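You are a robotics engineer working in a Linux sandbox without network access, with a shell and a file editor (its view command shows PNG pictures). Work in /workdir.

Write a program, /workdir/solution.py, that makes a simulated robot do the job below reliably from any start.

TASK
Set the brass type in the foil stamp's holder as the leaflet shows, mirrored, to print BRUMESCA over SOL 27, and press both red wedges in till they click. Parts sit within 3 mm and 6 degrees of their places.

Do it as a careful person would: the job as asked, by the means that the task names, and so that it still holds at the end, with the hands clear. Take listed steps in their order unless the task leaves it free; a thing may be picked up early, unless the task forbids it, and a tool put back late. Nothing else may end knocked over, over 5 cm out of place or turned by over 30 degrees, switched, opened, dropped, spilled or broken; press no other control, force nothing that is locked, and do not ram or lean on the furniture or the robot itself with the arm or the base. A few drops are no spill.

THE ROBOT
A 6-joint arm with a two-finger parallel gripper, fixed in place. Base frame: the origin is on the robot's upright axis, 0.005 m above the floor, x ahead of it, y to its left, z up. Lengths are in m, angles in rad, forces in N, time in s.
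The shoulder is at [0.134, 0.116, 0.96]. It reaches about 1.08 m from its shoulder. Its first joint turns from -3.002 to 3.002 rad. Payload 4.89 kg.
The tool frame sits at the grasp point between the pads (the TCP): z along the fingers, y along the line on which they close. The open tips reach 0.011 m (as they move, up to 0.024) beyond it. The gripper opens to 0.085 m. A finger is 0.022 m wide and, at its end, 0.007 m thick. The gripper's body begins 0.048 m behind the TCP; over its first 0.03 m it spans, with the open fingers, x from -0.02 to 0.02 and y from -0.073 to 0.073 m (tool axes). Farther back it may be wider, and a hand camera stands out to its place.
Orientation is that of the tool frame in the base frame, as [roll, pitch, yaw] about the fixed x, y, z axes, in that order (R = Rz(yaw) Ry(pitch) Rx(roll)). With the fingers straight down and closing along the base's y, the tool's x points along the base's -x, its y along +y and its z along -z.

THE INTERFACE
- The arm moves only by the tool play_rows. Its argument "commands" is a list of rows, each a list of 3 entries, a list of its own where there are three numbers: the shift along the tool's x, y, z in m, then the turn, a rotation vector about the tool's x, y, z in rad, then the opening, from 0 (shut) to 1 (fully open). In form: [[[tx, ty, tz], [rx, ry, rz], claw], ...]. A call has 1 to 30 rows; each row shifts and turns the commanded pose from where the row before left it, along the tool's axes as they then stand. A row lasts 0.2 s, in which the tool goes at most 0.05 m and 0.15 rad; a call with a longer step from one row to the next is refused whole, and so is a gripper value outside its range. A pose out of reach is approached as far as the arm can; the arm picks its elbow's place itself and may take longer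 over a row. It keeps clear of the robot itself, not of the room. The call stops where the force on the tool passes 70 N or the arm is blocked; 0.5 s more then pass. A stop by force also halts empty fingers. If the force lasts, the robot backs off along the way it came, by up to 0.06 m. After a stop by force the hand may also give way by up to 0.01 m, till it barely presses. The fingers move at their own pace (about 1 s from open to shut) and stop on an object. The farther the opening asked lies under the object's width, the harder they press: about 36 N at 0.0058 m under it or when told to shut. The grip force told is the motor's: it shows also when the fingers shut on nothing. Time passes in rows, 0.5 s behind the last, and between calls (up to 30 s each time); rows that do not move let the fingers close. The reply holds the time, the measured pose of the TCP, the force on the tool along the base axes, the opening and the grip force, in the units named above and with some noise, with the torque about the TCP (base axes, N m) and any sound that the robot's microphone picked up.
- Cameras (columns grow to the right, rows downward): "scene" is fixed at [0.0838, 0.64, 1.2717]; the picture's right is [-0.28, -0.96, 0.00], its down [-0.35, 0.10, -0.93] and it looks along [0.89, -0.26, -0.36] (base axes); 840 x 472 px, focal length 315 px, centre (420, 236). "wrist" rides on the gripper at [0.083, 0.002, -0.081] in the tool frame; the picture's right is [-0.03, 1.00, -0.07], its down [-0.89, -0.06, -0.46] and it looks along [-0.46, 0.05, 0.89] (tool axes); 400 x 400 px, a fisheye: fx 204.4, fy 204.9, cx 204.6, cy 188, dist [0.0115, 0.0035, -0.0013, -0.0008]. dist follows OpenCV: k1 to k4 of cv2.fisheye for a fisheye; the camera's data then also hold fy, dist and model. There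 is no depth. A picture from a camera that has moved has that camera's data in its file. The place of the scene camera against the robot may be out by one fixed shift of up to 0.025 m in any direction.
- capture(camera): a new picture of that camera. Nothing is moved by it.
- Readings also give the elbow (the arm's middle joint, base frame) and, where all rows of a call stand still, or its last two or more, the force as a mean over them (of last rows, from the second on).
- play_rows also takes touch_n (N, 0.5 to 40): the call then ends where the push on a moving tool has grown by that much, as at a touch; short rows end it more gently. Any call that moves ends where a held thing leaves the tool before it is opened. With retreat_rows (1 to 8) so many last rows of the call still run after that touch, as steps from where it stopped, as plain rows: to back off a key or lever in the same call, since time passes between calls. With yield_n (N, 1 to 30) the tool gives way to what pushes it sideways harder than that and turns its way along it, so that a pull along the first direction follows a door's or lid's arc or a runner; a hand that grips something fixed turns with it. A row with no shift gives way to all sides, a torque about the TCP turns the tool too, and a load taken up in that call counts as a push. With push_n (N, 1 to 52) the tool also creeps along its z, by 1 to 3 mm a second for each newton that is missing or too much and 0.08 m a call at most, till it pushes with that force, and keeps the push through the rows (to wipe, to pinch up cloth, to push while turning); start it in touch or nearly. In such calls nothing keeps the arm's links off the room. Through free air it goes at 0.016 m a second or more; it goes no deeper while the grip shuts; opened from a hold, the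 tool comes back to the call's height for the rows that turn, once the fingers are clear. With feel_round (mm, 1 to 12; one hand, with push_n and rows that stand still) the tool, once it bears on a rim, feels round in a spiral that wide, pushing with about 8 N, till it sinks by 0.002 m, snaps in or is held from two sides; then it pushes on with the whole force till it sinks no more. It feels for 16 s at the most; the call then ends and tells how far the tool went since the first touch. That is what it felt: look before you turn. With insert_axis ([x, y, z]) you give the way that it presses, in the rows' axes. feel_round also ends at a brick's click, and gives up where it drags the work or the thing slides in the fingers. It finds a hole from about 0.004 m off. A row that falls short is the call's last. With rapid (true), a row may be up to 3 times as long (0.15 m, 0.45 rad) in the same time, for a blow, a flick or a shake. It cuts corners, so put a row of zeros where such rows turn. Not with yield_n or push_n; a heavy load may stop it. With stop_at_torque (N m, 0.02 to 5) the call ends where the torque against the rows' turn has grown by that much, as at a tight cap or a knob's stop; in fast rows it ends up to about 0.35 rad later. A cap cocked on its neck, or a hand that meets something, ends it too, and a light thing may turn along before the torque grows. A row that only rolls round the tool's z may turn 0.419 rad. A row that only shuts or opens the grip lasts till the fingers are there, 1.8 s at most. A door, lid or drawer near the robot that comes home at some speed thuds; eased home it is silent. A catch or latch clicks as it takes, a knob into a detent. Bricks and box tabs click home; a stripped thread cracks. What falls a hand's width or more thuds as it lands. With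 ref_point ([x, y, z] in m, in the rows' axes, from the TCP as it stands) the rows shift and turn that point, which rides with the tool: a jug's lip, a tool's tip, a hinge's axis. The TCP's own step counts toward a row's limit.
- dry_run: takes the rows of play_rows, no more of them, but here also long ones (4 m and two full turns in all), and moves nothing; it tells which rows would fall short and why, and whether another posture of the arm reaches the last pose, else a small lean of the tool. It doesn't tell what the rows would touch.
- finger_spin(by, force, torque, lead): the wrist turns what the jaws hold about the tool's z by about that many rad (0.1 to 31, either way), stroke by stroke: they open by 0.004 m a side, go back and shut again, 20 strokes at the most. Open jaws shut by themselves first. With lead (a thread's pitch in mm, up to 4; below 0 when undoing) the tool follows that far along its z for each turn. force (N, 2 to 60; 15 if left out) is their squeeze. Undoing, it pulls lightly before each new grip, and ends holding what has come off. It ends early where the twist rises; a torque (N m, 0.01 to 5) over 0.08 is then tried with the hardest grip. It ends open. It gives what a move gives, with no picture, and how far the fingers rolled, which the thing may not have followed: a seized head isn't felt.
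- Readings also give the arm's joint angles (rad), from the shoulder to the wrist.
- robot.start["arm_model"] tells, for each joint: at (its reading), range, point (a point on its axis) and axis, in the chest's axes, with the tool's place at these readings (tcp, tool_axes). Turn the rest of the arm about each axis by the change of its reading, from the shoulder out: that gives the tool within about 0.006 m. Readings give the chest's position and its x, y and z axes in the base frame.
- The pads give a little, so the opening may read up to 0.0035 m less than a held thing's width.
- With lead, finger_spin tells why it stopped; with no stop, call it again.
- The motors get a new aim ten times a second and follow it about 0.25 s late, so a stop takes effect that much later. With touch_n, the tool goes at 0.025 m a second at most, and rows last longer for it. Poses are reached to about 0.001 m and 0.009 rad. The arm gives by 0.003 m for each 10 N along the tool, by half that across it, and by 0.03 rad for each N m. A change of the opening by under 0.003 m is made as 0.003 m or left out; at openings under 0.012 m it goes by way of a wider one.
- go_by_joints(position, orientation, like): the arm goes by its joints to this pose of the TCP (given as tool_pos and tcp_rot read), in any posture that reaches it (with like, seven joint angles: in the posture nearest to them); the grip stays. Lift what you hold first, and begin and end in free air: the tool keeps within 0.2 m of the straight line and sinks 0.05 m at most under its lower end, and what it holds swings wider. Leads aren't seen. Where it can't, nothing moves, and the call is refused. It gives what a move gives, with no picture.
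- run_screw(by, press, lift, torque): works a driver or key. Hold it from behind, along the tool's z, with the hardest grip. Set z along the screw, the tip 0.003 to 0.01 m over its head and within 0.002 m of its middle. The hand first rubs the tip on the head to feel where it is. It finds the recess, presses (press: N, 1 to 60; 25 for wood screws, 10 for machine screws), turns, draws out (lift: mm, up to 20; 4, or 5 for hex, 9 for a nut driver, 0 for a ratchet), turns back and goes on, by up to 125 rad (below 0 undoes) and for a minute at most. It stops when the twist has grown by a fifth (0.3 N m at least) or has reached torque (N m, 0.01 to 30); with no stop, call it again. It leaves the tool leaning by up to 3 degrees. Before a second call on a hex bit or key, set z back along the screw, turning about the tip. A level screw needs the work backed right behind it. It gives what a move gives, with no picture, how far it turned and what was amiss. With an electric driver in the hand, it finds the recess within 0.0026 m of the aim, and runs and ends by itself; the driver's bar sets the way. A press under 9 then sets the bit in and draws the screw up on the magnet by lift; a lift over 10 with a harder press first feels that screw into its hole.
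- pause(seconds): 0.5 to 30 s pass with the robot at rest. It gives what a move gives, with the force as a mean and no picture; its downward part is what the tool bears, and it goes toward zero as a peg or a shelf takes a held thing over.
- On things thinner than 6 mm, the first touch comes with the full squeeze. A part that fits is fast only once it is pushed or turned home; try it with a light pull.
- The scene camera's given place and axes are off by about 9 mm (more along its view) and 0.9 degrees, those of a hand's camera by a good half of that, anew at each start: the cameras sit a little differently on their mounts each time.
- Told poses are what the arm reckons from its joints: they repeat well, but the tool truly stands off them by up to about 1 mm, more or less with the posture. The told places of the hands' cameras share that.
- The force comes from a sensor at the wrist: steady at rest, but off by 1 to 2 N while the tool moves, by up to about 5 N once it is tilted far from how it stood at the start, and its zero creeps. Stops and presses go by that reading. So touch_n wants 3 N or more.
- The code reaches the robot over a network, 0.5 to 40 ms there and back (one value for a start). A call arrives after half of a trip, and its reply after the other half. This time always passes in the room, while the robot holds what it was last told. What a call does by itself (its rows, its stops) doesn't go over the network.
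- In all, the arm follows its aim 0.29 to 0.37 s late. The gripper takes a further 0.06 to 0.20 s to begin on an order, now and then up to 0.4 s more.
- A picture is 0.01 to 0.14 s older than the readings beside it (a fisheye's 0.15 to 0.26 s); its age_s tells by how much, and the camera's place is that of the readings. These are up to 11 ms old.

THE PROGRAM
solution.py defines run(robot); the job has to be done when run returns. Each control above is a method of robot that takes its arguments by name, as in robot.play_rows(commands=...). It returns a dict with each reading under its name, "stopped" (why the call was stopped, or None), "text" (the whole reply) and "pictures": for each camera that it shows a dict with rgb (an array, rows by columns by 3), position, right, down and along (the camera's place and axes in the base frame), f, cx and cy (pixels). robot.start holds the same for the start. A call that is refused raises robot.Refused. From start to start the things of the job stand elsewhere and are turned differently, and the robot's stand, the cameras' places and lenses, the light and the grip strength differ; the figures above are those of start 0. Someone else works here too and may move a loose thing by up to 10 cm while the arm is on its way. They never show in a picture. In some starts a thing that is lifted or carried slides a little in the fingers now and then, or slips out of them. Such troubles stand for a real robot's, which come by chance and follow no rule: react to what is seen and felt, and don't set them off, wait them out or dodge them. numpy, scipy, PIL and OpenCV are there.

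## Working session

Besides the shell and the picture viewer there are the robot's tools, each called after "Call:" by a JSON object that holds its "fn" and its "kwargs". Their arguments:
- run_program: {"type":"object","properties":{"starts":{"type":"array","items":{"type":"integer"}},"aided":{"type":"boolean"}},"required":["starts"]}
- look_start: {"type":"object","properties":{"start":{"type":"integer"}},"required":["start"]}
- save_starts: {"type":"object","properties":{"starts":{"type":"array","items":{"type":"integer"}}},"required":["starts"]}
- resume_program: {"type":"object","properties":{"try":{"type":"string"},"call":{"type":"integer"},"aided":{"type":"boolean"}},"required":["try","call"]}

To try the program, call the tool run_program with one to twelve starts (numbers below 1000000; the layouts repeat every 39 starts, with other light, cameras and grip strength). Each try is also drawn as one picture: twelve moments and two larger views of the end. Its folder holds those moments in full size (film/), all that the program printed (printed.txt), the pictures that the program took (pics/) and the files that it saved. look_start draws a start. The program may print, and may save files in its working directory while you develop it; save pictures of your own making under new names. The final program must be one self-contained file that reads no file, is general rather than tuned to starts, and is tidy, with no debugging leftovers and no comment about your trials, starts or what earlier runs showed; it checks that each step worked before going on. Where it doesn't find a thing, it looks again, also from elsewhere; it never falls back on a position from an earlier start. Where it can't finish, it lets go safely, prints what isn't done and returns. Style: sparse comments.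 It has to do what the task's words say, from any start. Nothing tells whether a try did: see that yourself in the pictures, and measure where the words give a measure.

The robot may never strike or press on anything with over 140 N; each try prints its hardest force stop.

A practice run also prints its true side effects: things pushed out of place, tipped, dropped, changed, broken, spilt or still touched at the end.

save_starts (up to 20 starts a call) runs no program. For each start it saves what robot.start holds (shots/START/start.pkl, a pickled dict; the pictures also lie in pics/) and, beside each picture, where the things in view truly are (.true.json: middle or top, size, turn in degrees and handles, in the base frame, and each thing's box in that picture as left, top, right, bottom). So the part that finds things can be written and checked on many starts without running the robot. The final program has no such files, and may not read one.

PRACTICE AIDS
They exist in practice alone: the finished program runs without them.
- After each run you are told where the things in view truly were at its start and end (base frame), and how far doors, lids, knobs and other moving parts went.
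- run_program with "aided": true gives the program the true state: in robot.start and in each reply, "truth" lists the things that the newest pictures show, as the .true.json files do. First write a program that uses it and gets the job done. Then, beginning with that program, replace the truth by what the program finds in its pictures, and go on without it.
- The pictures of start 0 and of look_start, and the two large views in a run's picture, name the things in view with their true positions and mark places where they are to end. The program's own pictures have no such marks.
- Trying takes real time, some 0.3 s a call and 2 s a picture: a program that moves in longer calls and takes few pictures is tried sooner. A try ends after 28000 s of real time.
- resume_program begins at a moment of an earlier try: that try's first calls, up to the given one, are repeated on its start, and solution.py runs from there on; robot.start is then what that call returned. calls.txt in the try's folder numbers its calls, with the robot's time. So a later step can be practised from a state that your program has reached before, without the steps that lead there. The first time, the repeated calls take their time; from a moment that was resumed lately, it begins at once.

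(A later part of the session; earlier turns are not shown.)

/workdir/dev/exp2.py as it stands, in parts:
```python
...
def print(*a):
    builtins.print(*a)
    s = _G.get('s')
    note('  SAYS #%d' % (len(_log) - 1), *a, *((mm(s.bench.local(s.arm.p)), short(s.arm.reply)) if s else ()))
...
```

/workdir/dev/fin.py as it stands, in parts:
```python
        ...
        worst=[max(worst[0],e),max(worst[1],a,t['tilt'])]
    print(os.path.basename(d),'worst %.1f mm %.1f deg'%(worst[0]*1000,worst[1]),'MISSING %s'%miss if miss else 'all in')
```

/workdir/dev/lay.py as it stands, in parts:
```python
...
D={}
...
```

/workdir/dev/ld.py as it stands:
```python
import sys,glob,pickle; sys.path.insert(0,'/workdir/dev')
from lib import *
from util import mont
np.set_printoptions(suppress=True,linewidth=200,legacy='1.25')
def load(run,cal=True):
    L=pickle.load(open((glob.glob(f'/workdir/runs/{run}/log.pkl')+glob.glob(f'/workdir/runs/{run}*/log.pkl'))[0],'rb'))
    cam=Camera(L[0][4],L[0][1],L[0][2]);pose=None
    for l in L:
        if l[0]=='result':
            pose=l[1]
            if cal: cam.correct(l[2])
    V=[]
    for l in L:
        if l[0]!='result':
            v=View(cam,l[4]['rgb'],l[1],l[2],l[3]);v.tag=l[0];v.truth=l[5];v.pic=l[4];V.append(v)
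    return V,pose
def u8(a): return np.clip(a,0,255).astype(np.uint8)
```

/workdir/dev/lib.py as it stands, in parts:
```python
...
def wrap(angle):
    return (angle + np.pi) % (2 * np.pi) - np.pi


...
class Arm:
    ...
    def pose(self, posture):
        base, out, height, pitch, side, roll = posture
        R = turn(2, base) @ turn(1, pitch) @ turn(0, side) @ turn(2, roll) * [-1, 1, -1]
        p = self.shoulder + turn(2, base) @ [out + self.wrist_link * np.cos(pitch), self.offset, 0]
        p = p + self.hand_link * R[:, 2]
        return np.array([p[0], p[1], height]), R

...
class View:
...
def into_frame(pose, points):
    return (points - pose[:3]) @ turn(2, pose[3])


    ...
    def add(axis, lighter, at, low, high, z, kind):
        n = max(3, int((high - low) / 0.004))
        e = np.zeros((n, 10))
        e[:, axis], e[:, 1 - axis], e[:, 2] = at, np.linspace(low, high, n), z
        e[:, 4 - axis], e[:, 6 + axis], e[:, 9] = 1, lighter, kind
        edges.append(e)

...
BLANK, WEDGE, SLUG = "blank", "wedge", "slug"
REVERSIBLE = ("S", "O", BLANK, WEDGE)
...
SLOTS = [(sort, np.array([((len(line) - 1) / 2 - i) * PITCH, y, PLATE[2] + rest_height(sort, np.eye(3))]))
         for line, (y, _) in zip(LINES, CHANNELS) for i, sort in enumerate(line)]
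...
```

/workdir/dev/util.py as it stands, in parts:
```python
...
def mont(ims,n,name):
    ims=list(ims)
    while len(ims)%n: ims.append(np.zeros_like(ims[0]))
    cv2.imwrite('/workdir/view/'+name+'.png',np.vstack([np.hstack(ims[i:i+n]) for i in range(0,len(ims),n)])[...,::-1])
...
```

Call:
{"fn": "run_program", "kwargs": {"starts": [100,101,102,103,104]}}

```text
start 100: the program ran to its end; ended at 714 s after 383 calls; force stops 0; side effects: none; picture: runs/034_start100/film.png
truly, at the start (base frame, m): letter b slug middle [0.208, 0.436, 0.758], turned 169.0 degrees; letter r slug middle [0.383, 0.453, 0.758], turned -171.0 degrees; letter u slug middle [0.504, 0.599, 0.758], turned -142.0 degrees; letter m slug middle [0.481, 0.662, 0.758], turned -22.0 degrees; letter e slug middle [0.437, 0.556, 0.758], turned 153.0 degrees; letter s slug middle [0.047, 0.503, 0.758], turned 173.0 degrees; letter c slug middle [0.567, 0.519, 0.758], turned -7.0 degrees; letter a slug middle [0.027, 0.634, 0.758], turned 90.0 degrees; letter s slug middle [0.398, 0.686, 0.758], turned 70.0 degrees; letter o slug middle [0.162, 0.59, 0.758], turned 50.0 degrees; letter l slug middle [0.624, 0.736, 0.758], turned -150.0 degrees; blank slug middle [0.299, 0.68, 0.756], turned -128.0 degrees; figure two slug middle [0.46, 0.471, 0.758], turned -38.0 degrees; figure seven slug middle [0.114, 0.598, 0.758], turned 65.0 degrees; locking wedge middle [0.247, 0.48, 0.754], turned 55.0 degrees; locking wedge middle [0.18, 0.497, 0.754], turned 68.0 degrees
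truly, at the end (base frame, m): letter b slug middle [0.392, 0.629, 0.77], turned -2.0 degrees; letter r slug middle [0.376, 0.629, 0.77], turned -2.0 degrees; letter u slug middle [0.36, 0.63, 0.77], turned -2.0 degrees; letter m slug middle [0.344, 0.631, 0.77], turned -2.0 degrees; letter e slug middle [0.328, 0.631, 0.77], turned -2.0 degrees; letter s slug middle [0.311, 0.632, 0.77], turned -2.0 degrees; letter c slug middle [0.294, 0.633, 0.77], turned -2.0 degrees; letter a slug middle [0.278, 0.634, 0.77], turned -3.0 degrees; letter s slug middle [0.374, 0.576, 0.77], turned 178.0 degrees; letter o slug middle [0.358, 0.576, 0.77], turned 178.0 degrees; letter l slug middle [0.342, 0.577, 0.77], turned -2.0 degrees; blank slug middle [0.326, 0.577, 0.768], turned -2.0 degrees; figure two slug middle [0.309, 0.578, 0.77], turned -2.0 degrees; figure seven slug middle [0.293, 0.579, 0.77], turned -3.0 degrees; locking wedge middle [0.262, 0.634, 0.769], turned 177.0 degrees; locking wedge middle [0.276, 0.58, 0.769], turned 177.0 degrees
Both lines are set and locked.

start 101: the program ran to its end; ended at 786 s after 426 calls; force stops 0; side effects: none; picture: runs/034_start101/film.png
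truly, at the start (base frame, m): letter b slug middle [0.861, 0.293, 0.747], turned 112.0 degrees; letter r slug middle [0.665, 0.203, 0.747], turned -165.0 degrees; letter u slug middle [0.811, 0.347, 0.747], turned -33.0 degrees; letter m slug middle [0.497, 0.554, 0.747], turned -116.0 degrees; letter e slug middle [0.915, 0.19, 0.747], turned 83.0 degrees; letter s slug middle [0.61, 0.387, 0.747], turned 102.0 degrees; letter c slug middle [0.962, 0.215, 0.747], turned 16.0 degrees; letter a slug middle [0.73, 0.203, 0.747], turned 24.0 degrees; letter s slug middle [0.899, 0.074, 0.747], turned -66.0 degrees; letter o slug middle [0.556, 0.386, 0.747], turned 77.0 degrees; letter l slug middle [0.985, 0.078, 0.747], turned 0.0 degrees; blank slug middle [0.864, 0.115, 0.744], turned 158.0 degrees; figure two slug middle [0.689, 0.429, 0.747], turned 91.0 degrees; figure seven slug middle [0.603, 0.261, 0.747], turned 146.0 degrees; locking wedge middle [1.046, 0.136, 0.743], turned 114.0 degrees; locking wedge middle [0.601, 0.524, 0.743], turned 83.0 degrees
truly, at the end (base frame, m): letter b slug middle [0.823, 0.262, 0.759], turned -41.0 degrees; letter r slug middle [0.811, 0.273, 0.759], turned -41.0 degrees; letter u slug middle [0.799, 0.283, 0.759], turned -41.0 degrees; letter m slug middle [0.786, 0.294, 0.759], turned -41.0 degrees; letter e slug middle [0.773, 0.305, 0.759], turned -41.0 degrees; letter s slug middle [0.776, 0.232, 0.759], turned 139.0 degrees; letter c slug middle [0.749, 0.326, 0.759], turned -41.0 degrees; letter a slug middle [0.736, 0.336, 0.759], turned -41.0 degrees; letter s slug middle [0.761, 0.315, 0.759], turned 139.0 degrees; letter o slug middle [0.764, 0.243, 0.759], turned 139.0 degrees; letter l slug middle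 [0.751, 0.253, 0.759], turned -41.0 degrees; blank slug middle [0.739, 0.263, 0.756], turned -41.0 degrees; figure two slug middle [0.726, 0.274, 0.759], turned -41.0 degrees; figure seven slug middle [0.714, 0.285, 0.759], turned -41.0 degrees; locking wedge middle [0.701, 0.295, 0.757], turned -41.0 degrees; locking wedge middle [0.724, 0.347, 0.757], turned -41.0 degrees
Both lines are set and locked.

start 102: the program ran to its end; ended at 700 s after 369 calls; force stops 0; side effects: none; picture: runs/034_start102/film.png
truly, at the start (base frame, m): letter b slug middle [0.344, 0.519, 0.745], turned -175.0 degrees; letter r slug middle [0.582, 0.197, 0.745], turned -13.0 degrees; letter u slug middle [0.469, 0.407, 0.745], turned -170.0 degrees; letter m slug middle [0.638, 0.11, 0.745], turned 127.0 degrees; letter e slug middle [0.713, 0.185, 0.745], turned 162.0 degrees; letter s slug middle [0.313, 0.47, 0.745], turned -177.0 degrees; letter c slug middle [0.722, 0.299, 0.745], turned -176.0 degrees; letter a slug middle [0.689, 0.153, 0.745], turned 34.0 degrees; letter s slug middle [0.529, 0.241, 0.745], turned -32.0 degrees; letter o slug middle [0.359, 0.423, 0.745], turned 85.0 degrees; letter l slug middle [0.742, 0.127, 0.745], turned 60.0 degrees; blank slug middle [0.415, 0.487, 0.742], turned 84.0 degrees; figure two slug middle [0.43, 0.427, 0.745], turned 131.0 degrees; figure seven slug middle [0.889, 0.143, 0.745], turned 173.0 degrees; locking wedge middle [0.498, 0.208, 0.741], turned 79.0 degrees; locking wedge middle [0.821, 0.107, 0.741], turned 95.0 degrees
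truly, at the end (base frame, m): letter b slug middle [0.671, 0.292, 0.757], turned -38.0 degrees; letter r slug middle [0.659, 0.301, 0.757], turned -38.0 degrees; letter u slug middle [0.646, 0.311, 0.757], turned -38.0 degrees; letter m slug middle [0.633, 0.322, 0.757], turned -38.0 degrees; letter e slug middle [0.62, 0.331, 0.757], turned -38.0 degrees; letter s slug middle [0.625, 0.26, 0.757], turned -38.0 degrees; letter c slug middle [0.595, 0.352, 0.757], turned -38.0 degrees; letter a slug middle [0.582, 0.363, 0.757], turned -39.0 degrees; letter s slug middle [0.608, 0.342, 0.757], turned 142.0 degrees; letter o slug middle [0.612, 0.269, 0.757], turned 142.0 degrees; letter l slug middle [0.6, 0.279, 0.757], turned -38.0 degrees; blank slug middle [0.587, 0.289, 0.754], turned 142.0 degrees; figure two slug middle [0.575, 0.3, 0.757], turned -38.0 degrees; figure seven slug middle [0.562, 0.31, 0.757], turned -38.0 degrees; locking wedge middle [0.569, 0.372, 0.756], turned -39.0 degrees; locking wedge middle [0.548, 0.32, 0.756], turned -38.0 degrees
Both lines are set and locked.

start 103: the program ran to its end; ended at 881 s after 477 calls; force stops 0; side effects: none; picture: runs/034_start103/film.png
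truly, at the start (base frame, m): letter b slug middle [0.573, 0.504, 0.752], turned 65.0 degrees; letter r slug middle [0.858, 0.379, 0.752], turned 7.0 degrees; letter u slug middle [0.547, 0.271, 0.752], turned 51.0 degrees; letter m slug middle [0.455, 0.371, 0.752], turned 85.0 degrees; letter e slug middle [0.43, 0.424, 0.752], turned 15.0 degrees; letter s slug middle [0.742, 0.264, 0.752], turned 96.0 degrees; letter c slug middle [0.381, 0.644, 0.752], turned -48.0 degrees; letter a slug middle [0.624, 0.516, 0.752], turned -128.0 degrees; letter s slug middle [0.5, 0.457, 0.752], turned 46.0 degrees; letter o slug middle [0.589, 0.328, 0.752], turned 37.0 degrees; letter l slug middle [0.562, 0.774, 0.752], turned -151.0 degrees; blank slug middle [0.674, 0.51, 0.75], turned 74.0 degrees; figure two slug middle [0.815, 0.405, 0.752], turned 100.0 degrees; figure seven slug middle [0.823, 0.26, 0.752], turned -91.0 degrees; locking wedge middle [0.805, 0.185, 0.748], turned 165.0 degrees; locking wedge middle [0.473, 0.531, 0.748], turned 137.0 degrees
truly, at the end (base frame, m): letter b slug middle [0.746, 0.382, 0.764], turned -40.0 degrees; letter r slug middle [0.733, 0.392, 0.764], turned -40.0 degrees; letter u slug middle [0.721, 0.402, 0.764], turned -40.0 degrees; letter m slug middle [0.709, 0.413, 0.764], turned -40.0 degrees; letter e slug middle [0.696, 0.424, 0.764], turned -40.0 degrees; letter s slug middle [0.698, 0.351, 0.764], turned 140.0 degrees; letter c slug middle [0.671, 0.445, 0.764], turned -40.0 degrees; letter a slug middle [0.659, 0.455, 0.764], turned -40.0 degrees; letter s slug middle [0.683, 0.434, 0.764], turned 140.0 degrees; letter o slug middle [0.686, 0.361, 0.764], turned 140.0 degrees; letter l slug middle [0.674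, 0.372, 0.764], turned -40.0 degrees; blank slug middle [0.661, 0.383, 0.762], turned 140.0 degrees; figure two slug middle [0.649, 0.393, 0.764], turned -40.0 degrees; figure seven slug middle [0.636, 0.403, 0.764], turned -40.0 degrees; locking wedge middle [0.624, 0.414, 0.763], turned 141.0 degrees; locking wedge middle [0.647, 0.466, 0.763], turned -40.0 degrees
E: it has slipped out of the fingers
E: it has slipped out of the fingers
wedge: it did not lift
wedge: it has slipped out of the fingers
Both lines are set and locked.

start 104: the program ran to its end; ended at 757 s after 404 calls; force stops 0; side effects: none; picture: runs/034_start104/film.png
truly, at the start (base frame, m): letter b slug middle [0.71, 0.742, 0.761], turned 77.0 degrees; letter r slug middle [0.176, 0.566, 0.761], turned 170.0 degrees; letter u slug middle [0.669, 0.446, 0.761], turned -45.0 degrees; letter m slug middle [0.213, 0.626, 0.761], turned -93.0 degrees; letter e slug middle [0.414, 0.447, 0.761], turned 75.0 degrees; letter s slug middle [0.545, 0.439, 0.761], turned 174.0 degrees; letter c slug middle [0.55, 0.478, 0.761], turned 0.0 degrees; letter a slug middle [0.094, 0.467, 0.761], turned -27.0 degrees; letter s slug middle [0.147, 0.76, 0.761], turned -160.0 degrees; letter o slug middle [0.119, 0.694, 0.761], turned 86.0 degrees; letter l slug middle [0.324, 0.453, 0.761], turned -104.0 degrees; blank slug middle [0.487, 0.383, 0.758], turned 70.0 degrees; figure two slug middle [0.183, 0.505, 0.761], turned -113.0 degrees; figure seven slug middle [0.625, 0.471, 0.761], turned -176.0 degrees; locking wedge middle [0.211, 0.546, 0.757], turned -166.0 degrees; locking wedge middle [0.593, 0.53, 0.757], turned 159.0 degrees
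truly, at the end (base frame, m): letter b slug middle [0.483, 0.583, 0.773], turned -6.0 degrees; letter r slug middle [0.467, 0.585, 0.773], turned -6.0 degrees; letter u slug middle [0.451, 0.586, 0.773], turned -6.0 degrees; letter m slug middle [0.435, 0.588, 0.773], turned -5.0 degrees; letter e slug middle [0.419, 0.59, 0.773], turned -6.0 degrees; letter s slug middle [0.403, 0.591, 0.773], turned 174.0 degrees; letter c slug middle [0.387, 0.593, 0.773], turned -6.0 degrees; letter a slug middle [0.37, 0.595, 0.773], turned -6.0 degrees; letter s slug middle [0.462, 0.531, 0.773], turned -6.0 degrees; letter o slug middle [0.446, 0.532, 0.773], turned 174.0 degrees; letter l slug middle [0.43, 0.534, 0.773], turned -6.0 degrees; blank slug middle [0.414, 0.535, 0.77], turned 174.0 degrees; figure two slug middle [0.398, 0.537, 0.773], turned -6.0 degrees; figure seven slug middle [0.382, 0.539, 0.773], turned -6.0 degrees; locking wedge middle [0.365, 0.541, 0.772], turned -6.0 degrees; locking wedge middle [0.354, 0.596, 0.772], turned -6.0 degrees
A: the fingers did not close on it squarely
Both lines are set and locked.
```

View /workdir/runs/034_start103/film.png

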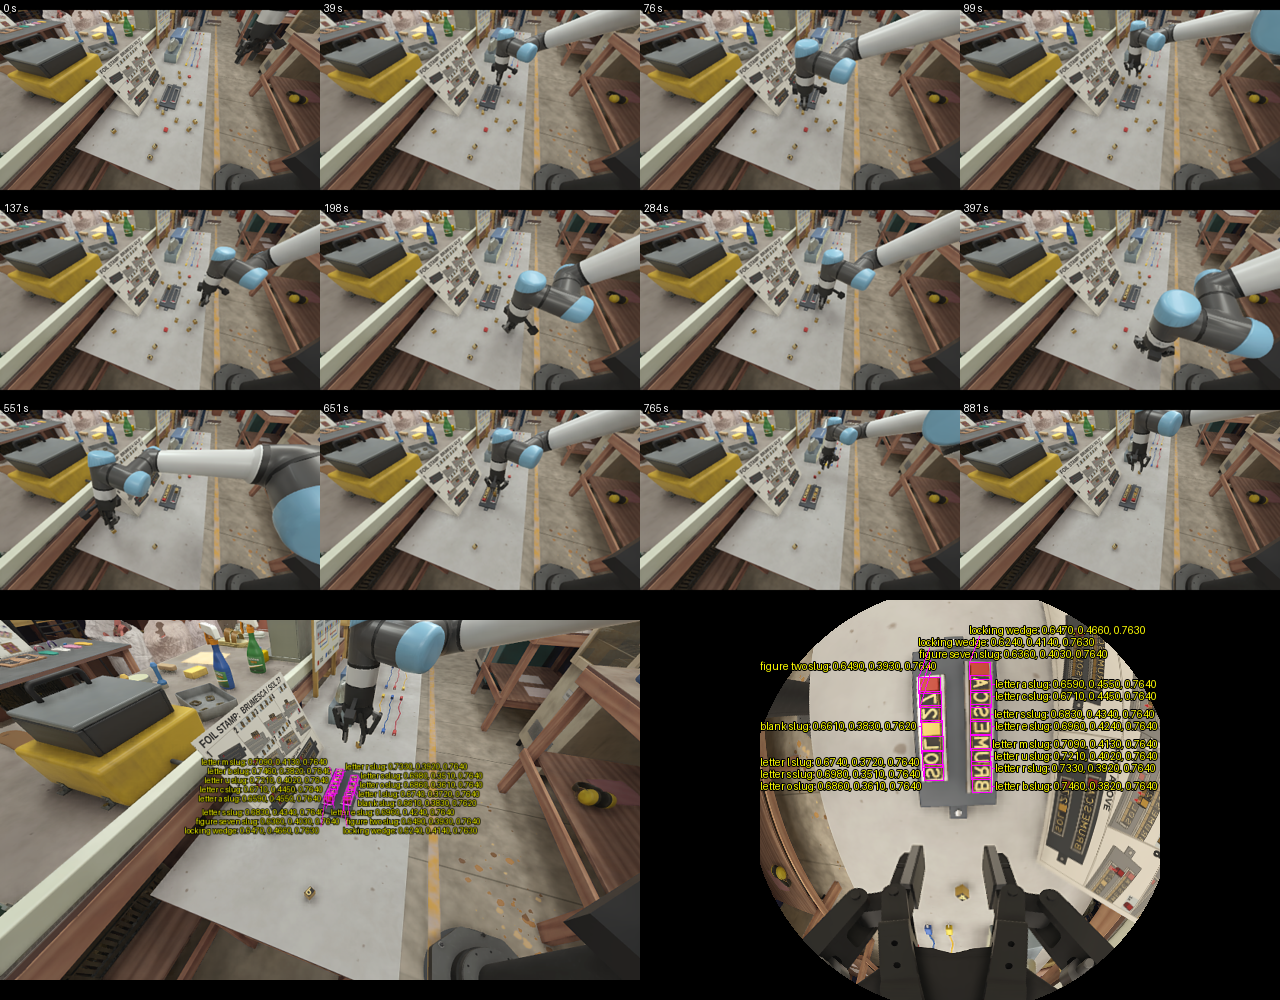

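```bash
cd /workdir && ls runs/034_start104 runs/034_start104/film; ls runs/034_start104/pics | tail -4; cat runs/034_start104/printed.txt | cut -c1-200; tail -3 runs/034_start104/calls.txt | cut -c1-300; grep -c "click\|snap" runs/034_start10*/calls.txt
```

```text
runs/034_start104:
calls.txt
film
film.png
pics
printed.txt
solution.py

runs/034_start104/film:
00_0s.png
01_25s.png
02_70s.png
03_100s.png
04_129s.png
05_183s.png
06_231s.png
07_322s.png
08_405s.png
09_511s.png
10_704s.png
11_757s.png
444_wrist.json
444_wrist.png
452_wrist.json
452_wrist.png
A: the fingers did not close on it squarely
Both lines are set and locked.
402 754.2 s play_rows
403 754.2 s capture
404 756.8 s play_rows
runs/034_start100/calls.txt:0
runs/034_start101/calls.txt:0
runs/034_start102/calls.txt:0
runs/034_start103/calls.txt:0
runs/034_start104/calls.txt:0
```

Call:
{"fn": "run_program", "kwargs": {"starts": [105,106,107,108,109]}}

```text
start 105: the program ran to its end; ended at 861 s after 464 calls; force stops 0; side effects: none; picture: runs/035_start105/film.png
truly, at the start (base frame, m): letter b slug middle [0.732, -0.307, 0.75], turned -18.0 degrees; letter r slug middle [0.822, -0.381, 0.75], turned 95.0 degrees; letter u slug middle [0.88, 0.252, 0.75], turned -165.0 degrees; letter m slug middle [0.656, 0.055, 0.75], turned 90.0 degrees; letter e slug middle [0.571, 0.188, 0.75], turned 40.0 degrees; letter s slug middle [0.713, -0.223, 0.75], turned -27.0 degrees; letter c slug middle [0.962, -0.319, 0.75], turned 41.0 degrees; letter a slug middle [0.714, -0.023, 0.75], turned -88.0 degrees; letter s slug middle [0.896, -0.071, 0.75], turned -174.0 degrees; letter o slug middle [0.677, -0.195, 0.75], turned 168.0 degrees; letter l slug middle [0.805,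 -0.417, 0.75], turned -74.0 degrees; blank slug middle [0.603, 0.027, 0.747], turned 16.0 degrees; figure two slug middle [0.677, -0.148, 0.75], turned 122.0 degrees; figure seven slug middle [0.857, -0.284, 0.75], turned -162.0 degrees; locking wedge middle [0.643, -0.084, 0.746], turned -96.0 degrees; locking wedge middle [0.868, 0.116, 0.746], turned 171.0 degrees
truly, at the end (base frame, m): letter b slug middle [0.859, -0.146, 0.762], turned -78.0 degrees; letter r slug middle [0.856, -0.13, 0.762], turned -78.0 degrees; letter u slug middle [0.853, -0.114, 0.762], turned -78.0 degrees; letter m slug middle [0.849, -0.099, 0.762], turned -78.0 degrees; letter e slug middle [0.846, -0.082, 0.762], turned -78.0 degrees; letter s slug middle [0.803, -0.141, 0.762], turned 102.0 degrees; letter c slug middle [0.84, -0.05, 0.762], turned -78.0 degrees; letter a slug middle [0.836, -0.034, 0.762], turned -78.0 degrees; letter s slug middle [0.843, -0.066, 0.762], turned -78.0 degrees; letter o slug middle [0.8, -0.125, 0.762], turned -78.0 degrees; letter l slug middle [0.797, -0.109, 0.762], turned -78.0 degrees; blank slug middle [0.793, -0.094, 0.759], turned 103.0 degrees; figure two slug middle [0.79, -0.077, 0.762], turned -78.0 degrees; figure seven slug middle [0.787, -0.061, 0.762], turned -78.0 degrees; locking wedge middle [0.833, -0.018, 0.761], turned -78.0 degrees; locking wedge middle [0.783, -0.045, 0.761], turned -77.0 degrees
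B: it has slipped out of the fingers
Both lines are set and locked.

start 106: the program ran to its end; ended at 1004 s after 567 calls; force stops 0; side effects: none; picture: runs/035_start106/film.png
truly, at the start (base frame, m): letter b slug middle [0.43, 0.395, 0.742], turned 53.0 degrees; letter r slug middle [0.955, 0.123, 0.742], turned -136.0 degrees; letter u slug middle [0.375, 0.494, 0.742], turned 92.0 degrees; letter m slug middle [0.608, 0.241, 0.742], turned -116.0 degrees; letter e slug middle [0.636, 0.178, 0.742], turned 93.0 degrees; letter s slug middle [0.253, 0.462, 0.742], turned -25.0 degrees; letter c slug middle [0.594, 0.204, 0.742], turned -110.0 degrees; letter a slug middle [0.795, 0.042, 0.742], turned -72.0 degrees; letter s slug middle [0.542, 0.136, 0.742], turned 38.0 degrees; letter o slug middle [0.791, -0.013, 0.742], turned -106.0 degrees; letter l slug middle [0.895, 0.187, 0.742], turned -23.0 degrees; blank slug middle [0.53, 0.371, 0.739], turned -13.0 degrees; figure two slug middle [0.516, 0.601, 0.742], turned -13.0 degrees; figure seven slug middle [0.394, 0.335, 0.742], turned -45.0 degrees; locking wedge middle [0.491, 0.322, 0.738], turned -97.0 degrees; locking wedge middle [0.702, 0.015, 0.738], turned -111.0 degrees
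truly, at the end (base frame, m): letter b slug middle [0.716, 0.267, 0.754], turned -41.0 degrees; letter r slug middle [0.704, 0.278, 0.754], turned -42.0 degrees; letter u slug middle [0.692, 0.288, 0.754], turned -42.0 degrees; letter m slug middle [0.68, 0.299, 0.754], turned -42.0 degrees; letter e slug middle [0.668, 0.309, 0.754], turned -42.0 degrees; letter s slug middle [0.669, 0.237, 0.754], turned 139.0 degrees; letter c slug middle [0.643, 0.331, 0.754], turned -42.0 degrees; letter a slug middle [0.631, 0.342, 0.754], turned -42.0 degrees; letter s slug middle [0.656, 0.32, 0.754], turned 138.0 degrees; letter o slug middle [0.656, 0.248, 0.754], turned -41.0 degrees; letter l slug middle [0.644, 0.258, 0.754], turned -41.0 degrees; blank slug middle [0.633, 0.269, 0.751], turned 138.0 degrees; figure two slug middle [0.619, 0.281, 0.754], turned -42.0 degrees; figure seven slug middle [0.607, 0.291, 0.754], turned -42.0 degrees; locking wedge middle [0.619, 0.353, 0.753], turned -42.0 degrees; locking wedge middle [0.595, 0.302, 0.753], turned -42.0 degrees
B: it has slipped out of the fingers
M: it did not lift
C: it did not lift
C: it has slipped out of the fingers
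S: the fingers did not close on it squarely
7: it did not lift
7: it did not lift
Both lines are set and locked.

start 107: the program ran to its end; ended at 818 s after 444 calls; force stops 0; side effects: none; picture: runs/035_start107/film.png
truly, at the start (base frame, m): letter b slug middle [0.571, 0.726, 0.751], turned 21.0 degrees; letter r slug middle [0.489, 0.628, 0.751], turned -57.0 degrees; letter u slug middle [0.133, 0.574, 0.751], turned -140.0 degrees; letter m slug middle [0.356, 0.797, 0.751], turned -172.0 degrees; letter e slug middle [0.279, 0.642, 0.751], turned 56.0 degrees; letter s slug middle [0.148, 0.617, 0.751], turned -110.0 degrees; letter c slug middle [0.191, 0.741, 0.751], turned -127.0 degrees; letter a slug middle [0.554, 0.682, 0.751], turned 58.0 degrees; letter s slug middle [0.332, 0.611, 0.751], turned 26.0 degrees; letter o slug middle [0.565, 0.836, 0.751], turned 127.0 degrees; letter l slug middle [0.311, 0.526, 0.751], turned -69.0 degrees; blank slug middle [0.347, 0.544, 0.748], turned 147.0 degrees; figure two slug middle [0.215, 0.646, 0.751], turned -127.0 degrees; figure seven slug middle [-0.007, 0.575, 0.751], turned -126.0 degrees; locking wedge middle [0.402, 0.59, 0.747], turned -70.0 degrees; locking wedge middle [0.64, 0.801, 0.747], turned -26.0 degrees
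truly, at the end (base frame, m): letter b slug middle [0.405, 0.751, 0.763], turned 6.0 degrees; letter r slug middle [0.389, 0.749, 0.763], turned 6.0 degrees; letter u slug middle [0.373, 0.748, 0.763], turned 6.0 degrees; letter m slug middle [0.357, 0.746, 0.763], turned 6.0 degrees; letter e slug middle [0.341, 0.744, 0.763], turned 6.0 degrees; letter s slug middle [0.325, 0.743, 0.763], turned -174.0 degrees; letter c slug middle [0.309, 0.741, 0.763], turned 6.0 degrees; letter a slug middle [0.292, 0.74, 0.763], turned 6.0 degrees; letter s slug middle [0.395, 0.696, 0.763], turned -174.0 degrees; letter o slug middle [0.379, 0.694, 0.763], turned -174.0 degrees; letter l slug middle [0.363, 0.692, 0.763], turned 6.0 degrees; blank slug middle [0.347, 0.69, 0.76], turned 6.0 degrees; figure two slug middle [0.33, 0.689, 0.763], turned 6.0 degrees; figure seven slug middle [0.314, 0.688, 0.763], turned 6.0 degrees; locking wedge middle [0.276, 0.738, 0.762], turned 6.0 degrees; locking wedge middle [0.297, 0.686, 0.762], turned 6.0 degrees
U: it has slipped out of the fingers
S: it does not go into the channel
Both lines are set and locked.

start 108: the program ran to its end; ended at 786 s after 417 calls; force stops 0; side effects: none; picture: runs/035_start108/film.png
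truly, at the start (base frame, m): letter b slug middle [0.596, 0.64, 0.743], turned -14.0 degrees; letter r slug middle [0.163, 0.68, 0.743], turned 36.0 degrees; letter u slug middle [0.342, 0.658, 0.743], turned 153.0 degrees; letter m slug middle [0.497, 0.844, 0.743], turned -34.0 degrees; letter s slug middle [0.385, 0.568, 0.743], turned -116.0 degrees; letter c slug middle [0.143, 0.754, 0.743], turned -108.0 degrees; letter a slug middle [0.025, 0.524, 0.743], turned -169.0 degrees; letter s slug middle [0.458, 0.623, 0.743], turned 62.0 degrees; letter o slug middle [0.305, 0.6, 0.743], turned 85.0 degrees; letter l slug middle [0.423, 0.69, 0.743], turned -46.0 degrees; blank slug middle [0.131, 0.612, 0.74], turned 9.0 degrees; figure two slug middle [0.089, 0.559, 0.743], turned -96.0 degrees; figure seven slug middle [0.023, 0.8, 0.743], turned 114.0 degrees; locking wedge middle [0.177, 0.591, 0.739], turned 94.0 degrees; letter p slug middle [0.009, 0.696, 0.743], turned 43.0 degrees
truly, at the end (base frame, m): letter b slug middle [0.374, 0.781, 0.755], turned 10.0 degrees; letter r slug middle [0.358, 0.778, 0.755], turned 10.0 degrees; letter u slug middle [0.343, 0.775, 0.755], turned 10.0 degrees; letter m slug middle [0.327, 0.773, 0.755], turned 10.0 degrees; letter e slug middle [0.311, 0.769, 0.755], turned 10.0 degrees; letter s slug middle [0.368, 0.725, 0.755], turned 10.0 degrees; letter c slug middle [0.278, 0.763, 0.755], turned 10.0 degrees; letter a slug middle [0.263, 0.761, 0.755], turned 10.0 degrees; letter s slug middle [0.294, 0.766, 0.755], turned -170.0 degrees; letter o slug middle [0.352, 0.722, 0.755], turned -170.0 degrees; letter l slug middle [0.336, 0.718, 0.755], turned 10.0 degrees; blank slug middle [0.32, 0.715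, 0.752], turned -170.0 degrees; figure two slug middle [0.304, 0.713, 0.755], turned 10.0 degrees; figure seven slug middle [0.289, 0.71, 0.755], turned 10.0 degrees; locking wedge middle [0.246, 0.757, 0.754], turned 10.0 degrees; locking wedge middle [0.272, 0.707, 0.754], turned 10.0 degrees
Both lines are set and locked.

start 109: the program ran to its end; ended at 719 s after 394 calls; force stops 0; side effects: none; picture: runs/035_start109/film.png
truly, at the start (base frame, m): letter b slug middle [0.223, 0.535, 0.748], turned 143.0 degrees; letter r slug middle [0.215, 0.489, 0.748], turned -35.0 degrees; letter u slug middle [0.268, 0.551, 0.748], turned 27.0 degrees; letter m slug middle [0.488, 0.558, 0.748], turned 32.0 degrees; letter e slug middle [0.369, 0.593, 0.748], turned -173.0 degrees; letter s slug middle [0.311, 0.492, 0.748], turned 172.0 degrees; letter c slug middle [0.69, 0.77, 0.748], turned -146.0 degrees; letter a slug middle [0.52, 0.598, 0.748], turned 76.0 degrees; letter s slug middle [0.418, 0.558, 0.748], turned -7.0 degrees; letter o slug middle [0.453, 0.514, 0.748], turned -139.0 degrees; letter l slug middle [0.573, 0.665, 0.748], turned 109.0 degrees; blank slug middle [0.223, 0.685, 0.745], turned 96.0 degrees; figure two slug middle [0.349, 0.545, 0.748], turned 129.0 degrees; figure seven slug middle [0.136, 0.672, 0.748], turned 17.0 degrees; locking wedge middle [0.545, 0.733, 0.744], turned 124.0 degrees; locking wedge middle [0.258, 0.734, 0.744], turned 59.0 degrees
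truly, at the end (base frame, m): letter b slug middle [0.464, 0.679, 0.76], turned -3.0 degrees; letter r slug middle [0.448, 0.681, 0.76], turned -3.0 degrees; letter u slug middle [0.432, 0.681, 0.76], turned -3.0 degrees; letter m slug middle [0.415, 0.682, 0.76], turned -3.0 degrees; letter e slug middle [0.399, 0.683, 0.76], turned -3.0 degrees; letter s slug middle [0.383, 0.684, 0.76], turned -3.0 degrees; letter c slug middle [0.367, 0.685, 0.76], turned -3.0 degrees; letter a slug middle [0.35, 0.685, 0.76], turned -3.0 degrees; letter s slug middle [0.445, 0.626, 0.76], turned 177.0 degrees; letter o slug middle [0.429, 0.628, 0.76], turned -3.0 degrees; letter l slug middle [0.413, 0.629, 0.76], turned -3.0 degrees; blank slug middle [0.397, 0.629, 0.757], turned 178.0 degrees; figure two slug middle [0.381, 0.629, 0.76], turned -3.0 degrees; figure seven slug middle [0.365, 0.631, 0.76], turned -3.0 degrees; locking wedge middle [0.348, 0.631, 0.759], turned -3.0 degrees; locking wedge middle [0.334, 0.686, 0.759], turned -2.0 degrees
Both lines are set and locked.
```

```bash
cd /workdir/dev && cat > chk.py <<'E'
from lay import *
from PIL import Image
ORDER=[*'BRUMESCASOL',BLANK,'2','7',WEDGE,WEDGE]
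def check(n,txt):
    T=np.array(txt.split(),float).reshape(16,4);pose=D[n%39][1].copy();pose[2]=T[0,2]/1000-SLOTS[0][1][2];w=[0,0,0];used=set()
    for s,pl in SLOTS:
        e,i=min((norm(into_frame(pose,T[i,:3]/1000)-pl),i) for i in range(16) if ORDER[i]==s);used.add(i)
        a=abs(wrap(np.radians(T[i,3])-pose[3]));a=np.degrees(min(a,np.pi-a) if s in REVERSIBLE else a)
        w=[max(w[0],e*1000),max(w[1],a)]
    print(n,'worst %.1f mm %.1f deg'%tuple(w),len(used),'wedges below type by',T[0,2]-T[14:,2])
def ends(*runs):
    ims=[]
    for r in runs:
        for d in sorted(glob.glob(f'/workdir/runs/{r}_*')):
            f=sorted(glob.glob(d+'/pics/*wrist.png'),key=lambda f:int(f.split('/')[-1].split('_')[0]))[-1]
            im=cv2.resize(np.array(Image.open(f).convert('RGB'))[10:250,80:320],(320,320),interpolation=cv2.INTER_CUBIC)
            cv2.putText(im,d.split('start')[1],(4,20),0,0.7,(0,0,255),2);ims.append(im)
    mont(ims,5,'a')
E
../py - <<'E'
from chk import *
check(100,'392 629 770 -2 376 629 770 -2 360 630 770 -2 344 631 770 -2 328 631 770 -2 311 632 770 -2 294 633 770 -2 278 634 770 -3 374 576 770 178 358 576 770 178 342 577 770 -2 326 577 768 -2 309 578 770 -2 293 579 770 -3 262 634 769 177 276 580 769 177')
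check(101,'823 262 759 -41 811 273 759 -41 799 283 759 -41 786 294 759 -41 773 305 759 -41 776 232 759 139 749 326 759 -41 736 336 759 -41 761 315 759 139 764 243 759 139 751 253 759 -41 739 263 756 -41 726 274 759 -41 714 285 759 -41 701 295 757 -41 724 347 757 -41')
check(102,'671 292 757 -38 659 301 757 -38 646 311 757 -38 633 322 757 -38 620 331 757 -38 625 260 757 -38 595 352 757 -38 582 363 757 -39 608 342 757 142 612 269 757 142 600 279 757 -38 587 289 754 142 575 300 757 -38 562 310 757 -38 569 372 756 -39 548 320 756 -38')
check(103,'746 382 764 -40 733 392 764 -40 721 402 764 -40 709 413 764 -40 696 424 764 -40 698 351 764 140 671 445 764 -40 659 455 764 -40 683 434 764 140 686 361 764 140 674 372 764 -40 661 383 762 140 649 393 764 -40 636 403 764 -40 624 414 763 141 647 466 763 -40')
check(104,'483 583 773 -6 467 585 773 -6 451 586 773 -6 435 588 773 -5 419 590 773 -6 403 591 773 174 387 593 773 -6 370 595 773 -6 462 531 773 -6 446 532 773 174 430 534 773 -6 414 535 770 174 398 537 773 -6 382 539 773 -6 365 541 772 -6 354 596 772 -6')
check(105,'859 -146 762 -78 856 -130 762 -78 853 -114 762 -78 849 -99 762 -78 846 -82 762 -78 803 -141 762 102 840 -50 762 -78 836 -34 762 -78 843 -66 762 -78 800 -125 762 -78 797 -109 762 -78 793 -94 759 103 790 -77 762 -78 787 -61 762 -78 833 -18 761 -78 783 -45 761 -77')
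check(106,'716 267 754 -41 704 278 754 -42 692 288 754 -42 680 299 754 -42 668 309 754 -42 669 237 754 139 643 331 754 -42 631 342 754 -42 656 320 754 138 656 248 754 -41 644 258 754 -41 633 269 751 138 619 281 754 -42 607 291 754 -42 619 353 753 -42 595 302 753 -42')
check(107,'405 751 763 6 389 749 763 6 373 748 763 6 357 746 763 6 341 744 763 6 325 743 763 -174 309 741 763 6 292 740 763 6 395 696 763 -174 379 694 763 -174 363 692 763 6 347 690 760 6 330 689 763 6 314 688 763 6 276 738 762 6 297 686 762 6')
check(108,'374 781 755 10 358 778 755 10 343 775 755 10 327 773 755 10 311 769 755 10 368 725 755 10 278 763 755 10 263 761 755 10 294 766 755 -170 352 722 755 -170 336 718 755 10 320 715 752 -170 304 713 755 10 289 710 755 10 246 757 754 10 272 707 754 10')
check(109,'464 679 760 -3 448 681 760 -3 432 681 760 -3 415 682 760 -3 399 683 760 -3 383 684 760 -3 367 685 760 -3 350 685 760 -3 445 626 760 177 429 628 760 -3 413 629 760 -3 397 629 757 178 381 629 760 -3 365 631 760 -3 348 631 759 -3 334 686 759 -2')
ends('034','035')
E
```

```text
Traceback (most recent call last):
  File "<stdin>", line 2, in <module>
  File "/workdir/dev/chk.py", line 5, in check
    T=np.array(txt.split(),float).reshape(16,4);pose=D[n%39][1].copy();pose[2]=T[0,2]/1000-SLOTS[0][1][2];w=[0,0,0];used=set()
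                                                     ~^^^^^^
KeyError: 22
```

View /workdir/view/a.png

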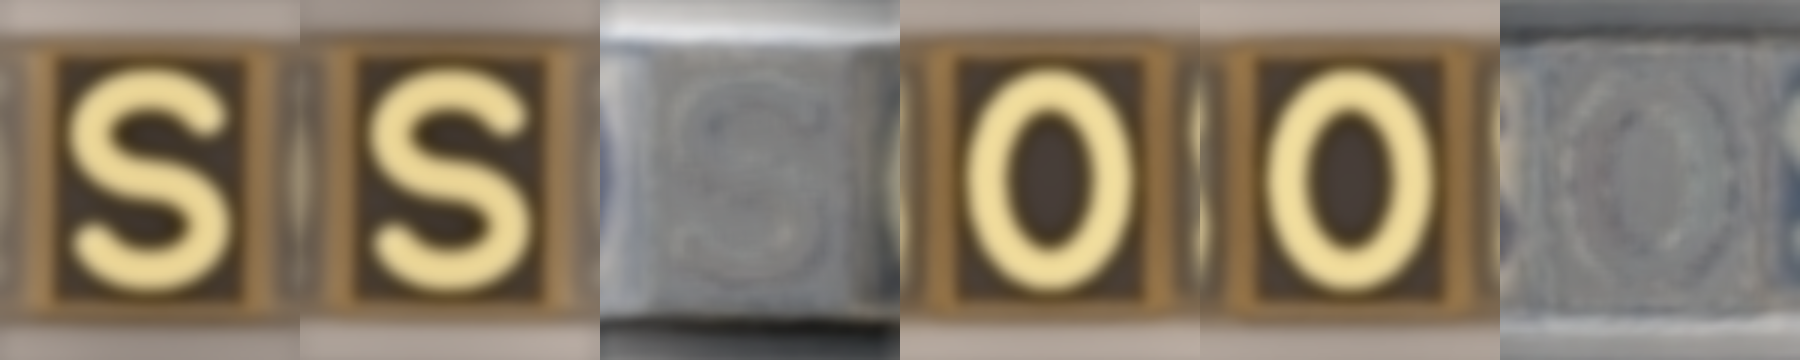

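```bash
cd /workdir/dev && ../py - <<'E'
from ld import *
H={}
for f in sorted(glob.glob('/workdir/runs/*/log.pkl')):
    n=int(f.split('start')[1].split('/')[0])
    if int(f.split('/')[3][:3])<12: continue
    try: L=pickle.load(open(f,'rb'))
    except Exception: continue
    if L and L[-1][0]=='result' and L[-1][1] is not None: H.setdefault(n%39,[]).append(L[-1][1])
H={k:np.append(np.median(v,0)[:3],np.median(wrap(np.array(v)[:,3]))) for k,v in H.items()}
pickle.dump(H,open('H.pkl','wb'));print(len(H),[n for n in range(39) if n not in H])
E
sed -i "s/pose=D\[n%39\]\[1\].copy()/pose=(H[n%39] if n%39 in H else D[n%39][1]).copy()/; s/^ORDER=/H=pickle.load(open('\/workdir\/dev\/H.pkl','rb'))\nORDER=/" chk.py
../py - <<'E'
from chk import *
check(100,'392 629 770 -2 376 629 770 -2 360 630 770 -2 344 631 770 -2 328 631 770 -2 311 632 770 -2 294 633 770 -2 278 634 770 -3 374 576 770 178 358 576 770 178 342 577 770 -2 326 577 768 -2 309 578 770 -2 293 579 770 -3 262 634 769 177 276 580 769 177')
check(101,'823 262 759 -41 811 273 759 -41 799 283 759 -41 786 294 759 -41 773 305 759 -41 776 232 759 139 749 326 759 -41 736 336 759 -41 761 315 759 139 764 243 759 139 751 253 759 -41 739 263 756 -41 726 274 759 -41 714 285 759 -41 701 295 757 -41 724 347 757 -41')
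check(102,'671 292 757 -38 659 301 757 -38 646 311 757 -38 633 322 757 -38 620 331 757 -38 625 260 757 -38 595 352 757 -38 582 363 757 -39 608 342 757 142 612 269 757 142 600 279 757 -38 587 289 754 142 575 300 757 -38 562 310 757 -38 569 372 756 -39 548 320 756 -38')
check(103,'746 382 764 -40 733 392 764 -40 721 402 764 -40 709 413 764 -40 696 424 764 -40 698 351 764 140 671 445 764 -40 659 455 764 -40 683 434 764 140 686 361 764 140 674 372 764 -40 661 383 762 140 649 393 764 -40 636 403 764 -40 624 414 763 141 647 466 763 -40')
check(104,'483 583 773 -6 467 585 773 -6 451 586 773 -6 435 588 773 -5 419 590 773 -6 403 591 773 174 387 593 773 -6 370 595 773 -6 462 531 773 -6 446 532 773 174 430 534 773 -6 414 535 770 174 398 537 773 -6 382 539 773 -6 365 541 772 -6 354 596 772 -6')
check(105,'859 -146 762 -78 856 -130 762 -78 853 -114 762 -78 849 -99 762 -78 846 -82 762 -78 803 -141 762 102 840 -50 762 -78 836 -34 762 -78 843 -66 762 -78 800 -125 762 -78 797 -109 762 -78 793 -94 759 103 790 -77 762 -78 787 -61 762 -78 833 -18 761 -78 783 -45 761 -77')
check(106,'716 267 754 -41 704 278 754 -42 692 288 754 -42 680 299 754 -42 668 309 754 -42 669 237 754 139 643 331 754 -42 631 342 754 -42 656 320 754 138 656 248 754 -41 644 258 754 -41 633 269 751 138 619 281 754 -42 607 291 754 -42 619 353 753 -42 595 302 753 -42')
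check(107,'405 751 763 6 389 749 763 6 373 748 763 6 357 746 763 6 341 744 763 6 325 743 763 -174 309 741 763 6 292 740 763 6 395 696 763 -174 379 694 763 -174 363 692 763 6 347 690 760 6 330 689 763 6 314 688 763 6 276 738 762 6 297 686 762 6')
check(108,'374 781 755 10 358 778 755 10 343 775 755 10 327 773 755 10 311 769 755 10 368 725 755 10 278 763 755 10 263 761 755 10 294 766 755 -170 352 722 755 -170 336 718 755 10 320 715 752 -170 304 713 755 10 289 710 755 10 246 757 754 10 272 707 754 10')
check(109,'464 679 760 -3 448 681 760 -3 432 681 760 -3 415 682 760 -3 399 683 760 -3 383 684 760 -3 367 685 760 -3 350 685 760 -3 445 626 760 177 429 628 760 -3 413 629 760 -3 397 629 757 178 381 629 760 -3 365 631 760 -3 348 631 759 -3 334 686 759 -2')
ends('034','035')
E
cp ../solution.py final_v1.py
```

```text
38 [10]
100 worst 2.2 mm 0.6 deg 16 wedges below type by [1. 1.]
101 worst 1.1 mm 0.4 deg 16 wedges below type by [2. 2.]
102 worst 1.5 mm 1.0 deg 16 wedges below type by [1. 1.]
103 worst 1.2 mm 1.5 deg 16 wedges below type by [1. 1.]
104 worst 2.1 mm 0.5 deg 16 wedges below type by [1. 1.]
105 worst 1.8 mm 1.0 deg 16 wedges below type by [1. 1.]
106 worst 1.6 mm 0.6 deg 16 wedges below type by [1. 1.]
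107 worst 1.4 mm 0.3 deg 16 wedges below type by [1. 1.]
108 worst 1.4 mm 0.8 deg 16 wedges below type by [1. 1.]
109 worst 1.4 mm 0.7 deg 16 wedges below type by [1. 1.]
```

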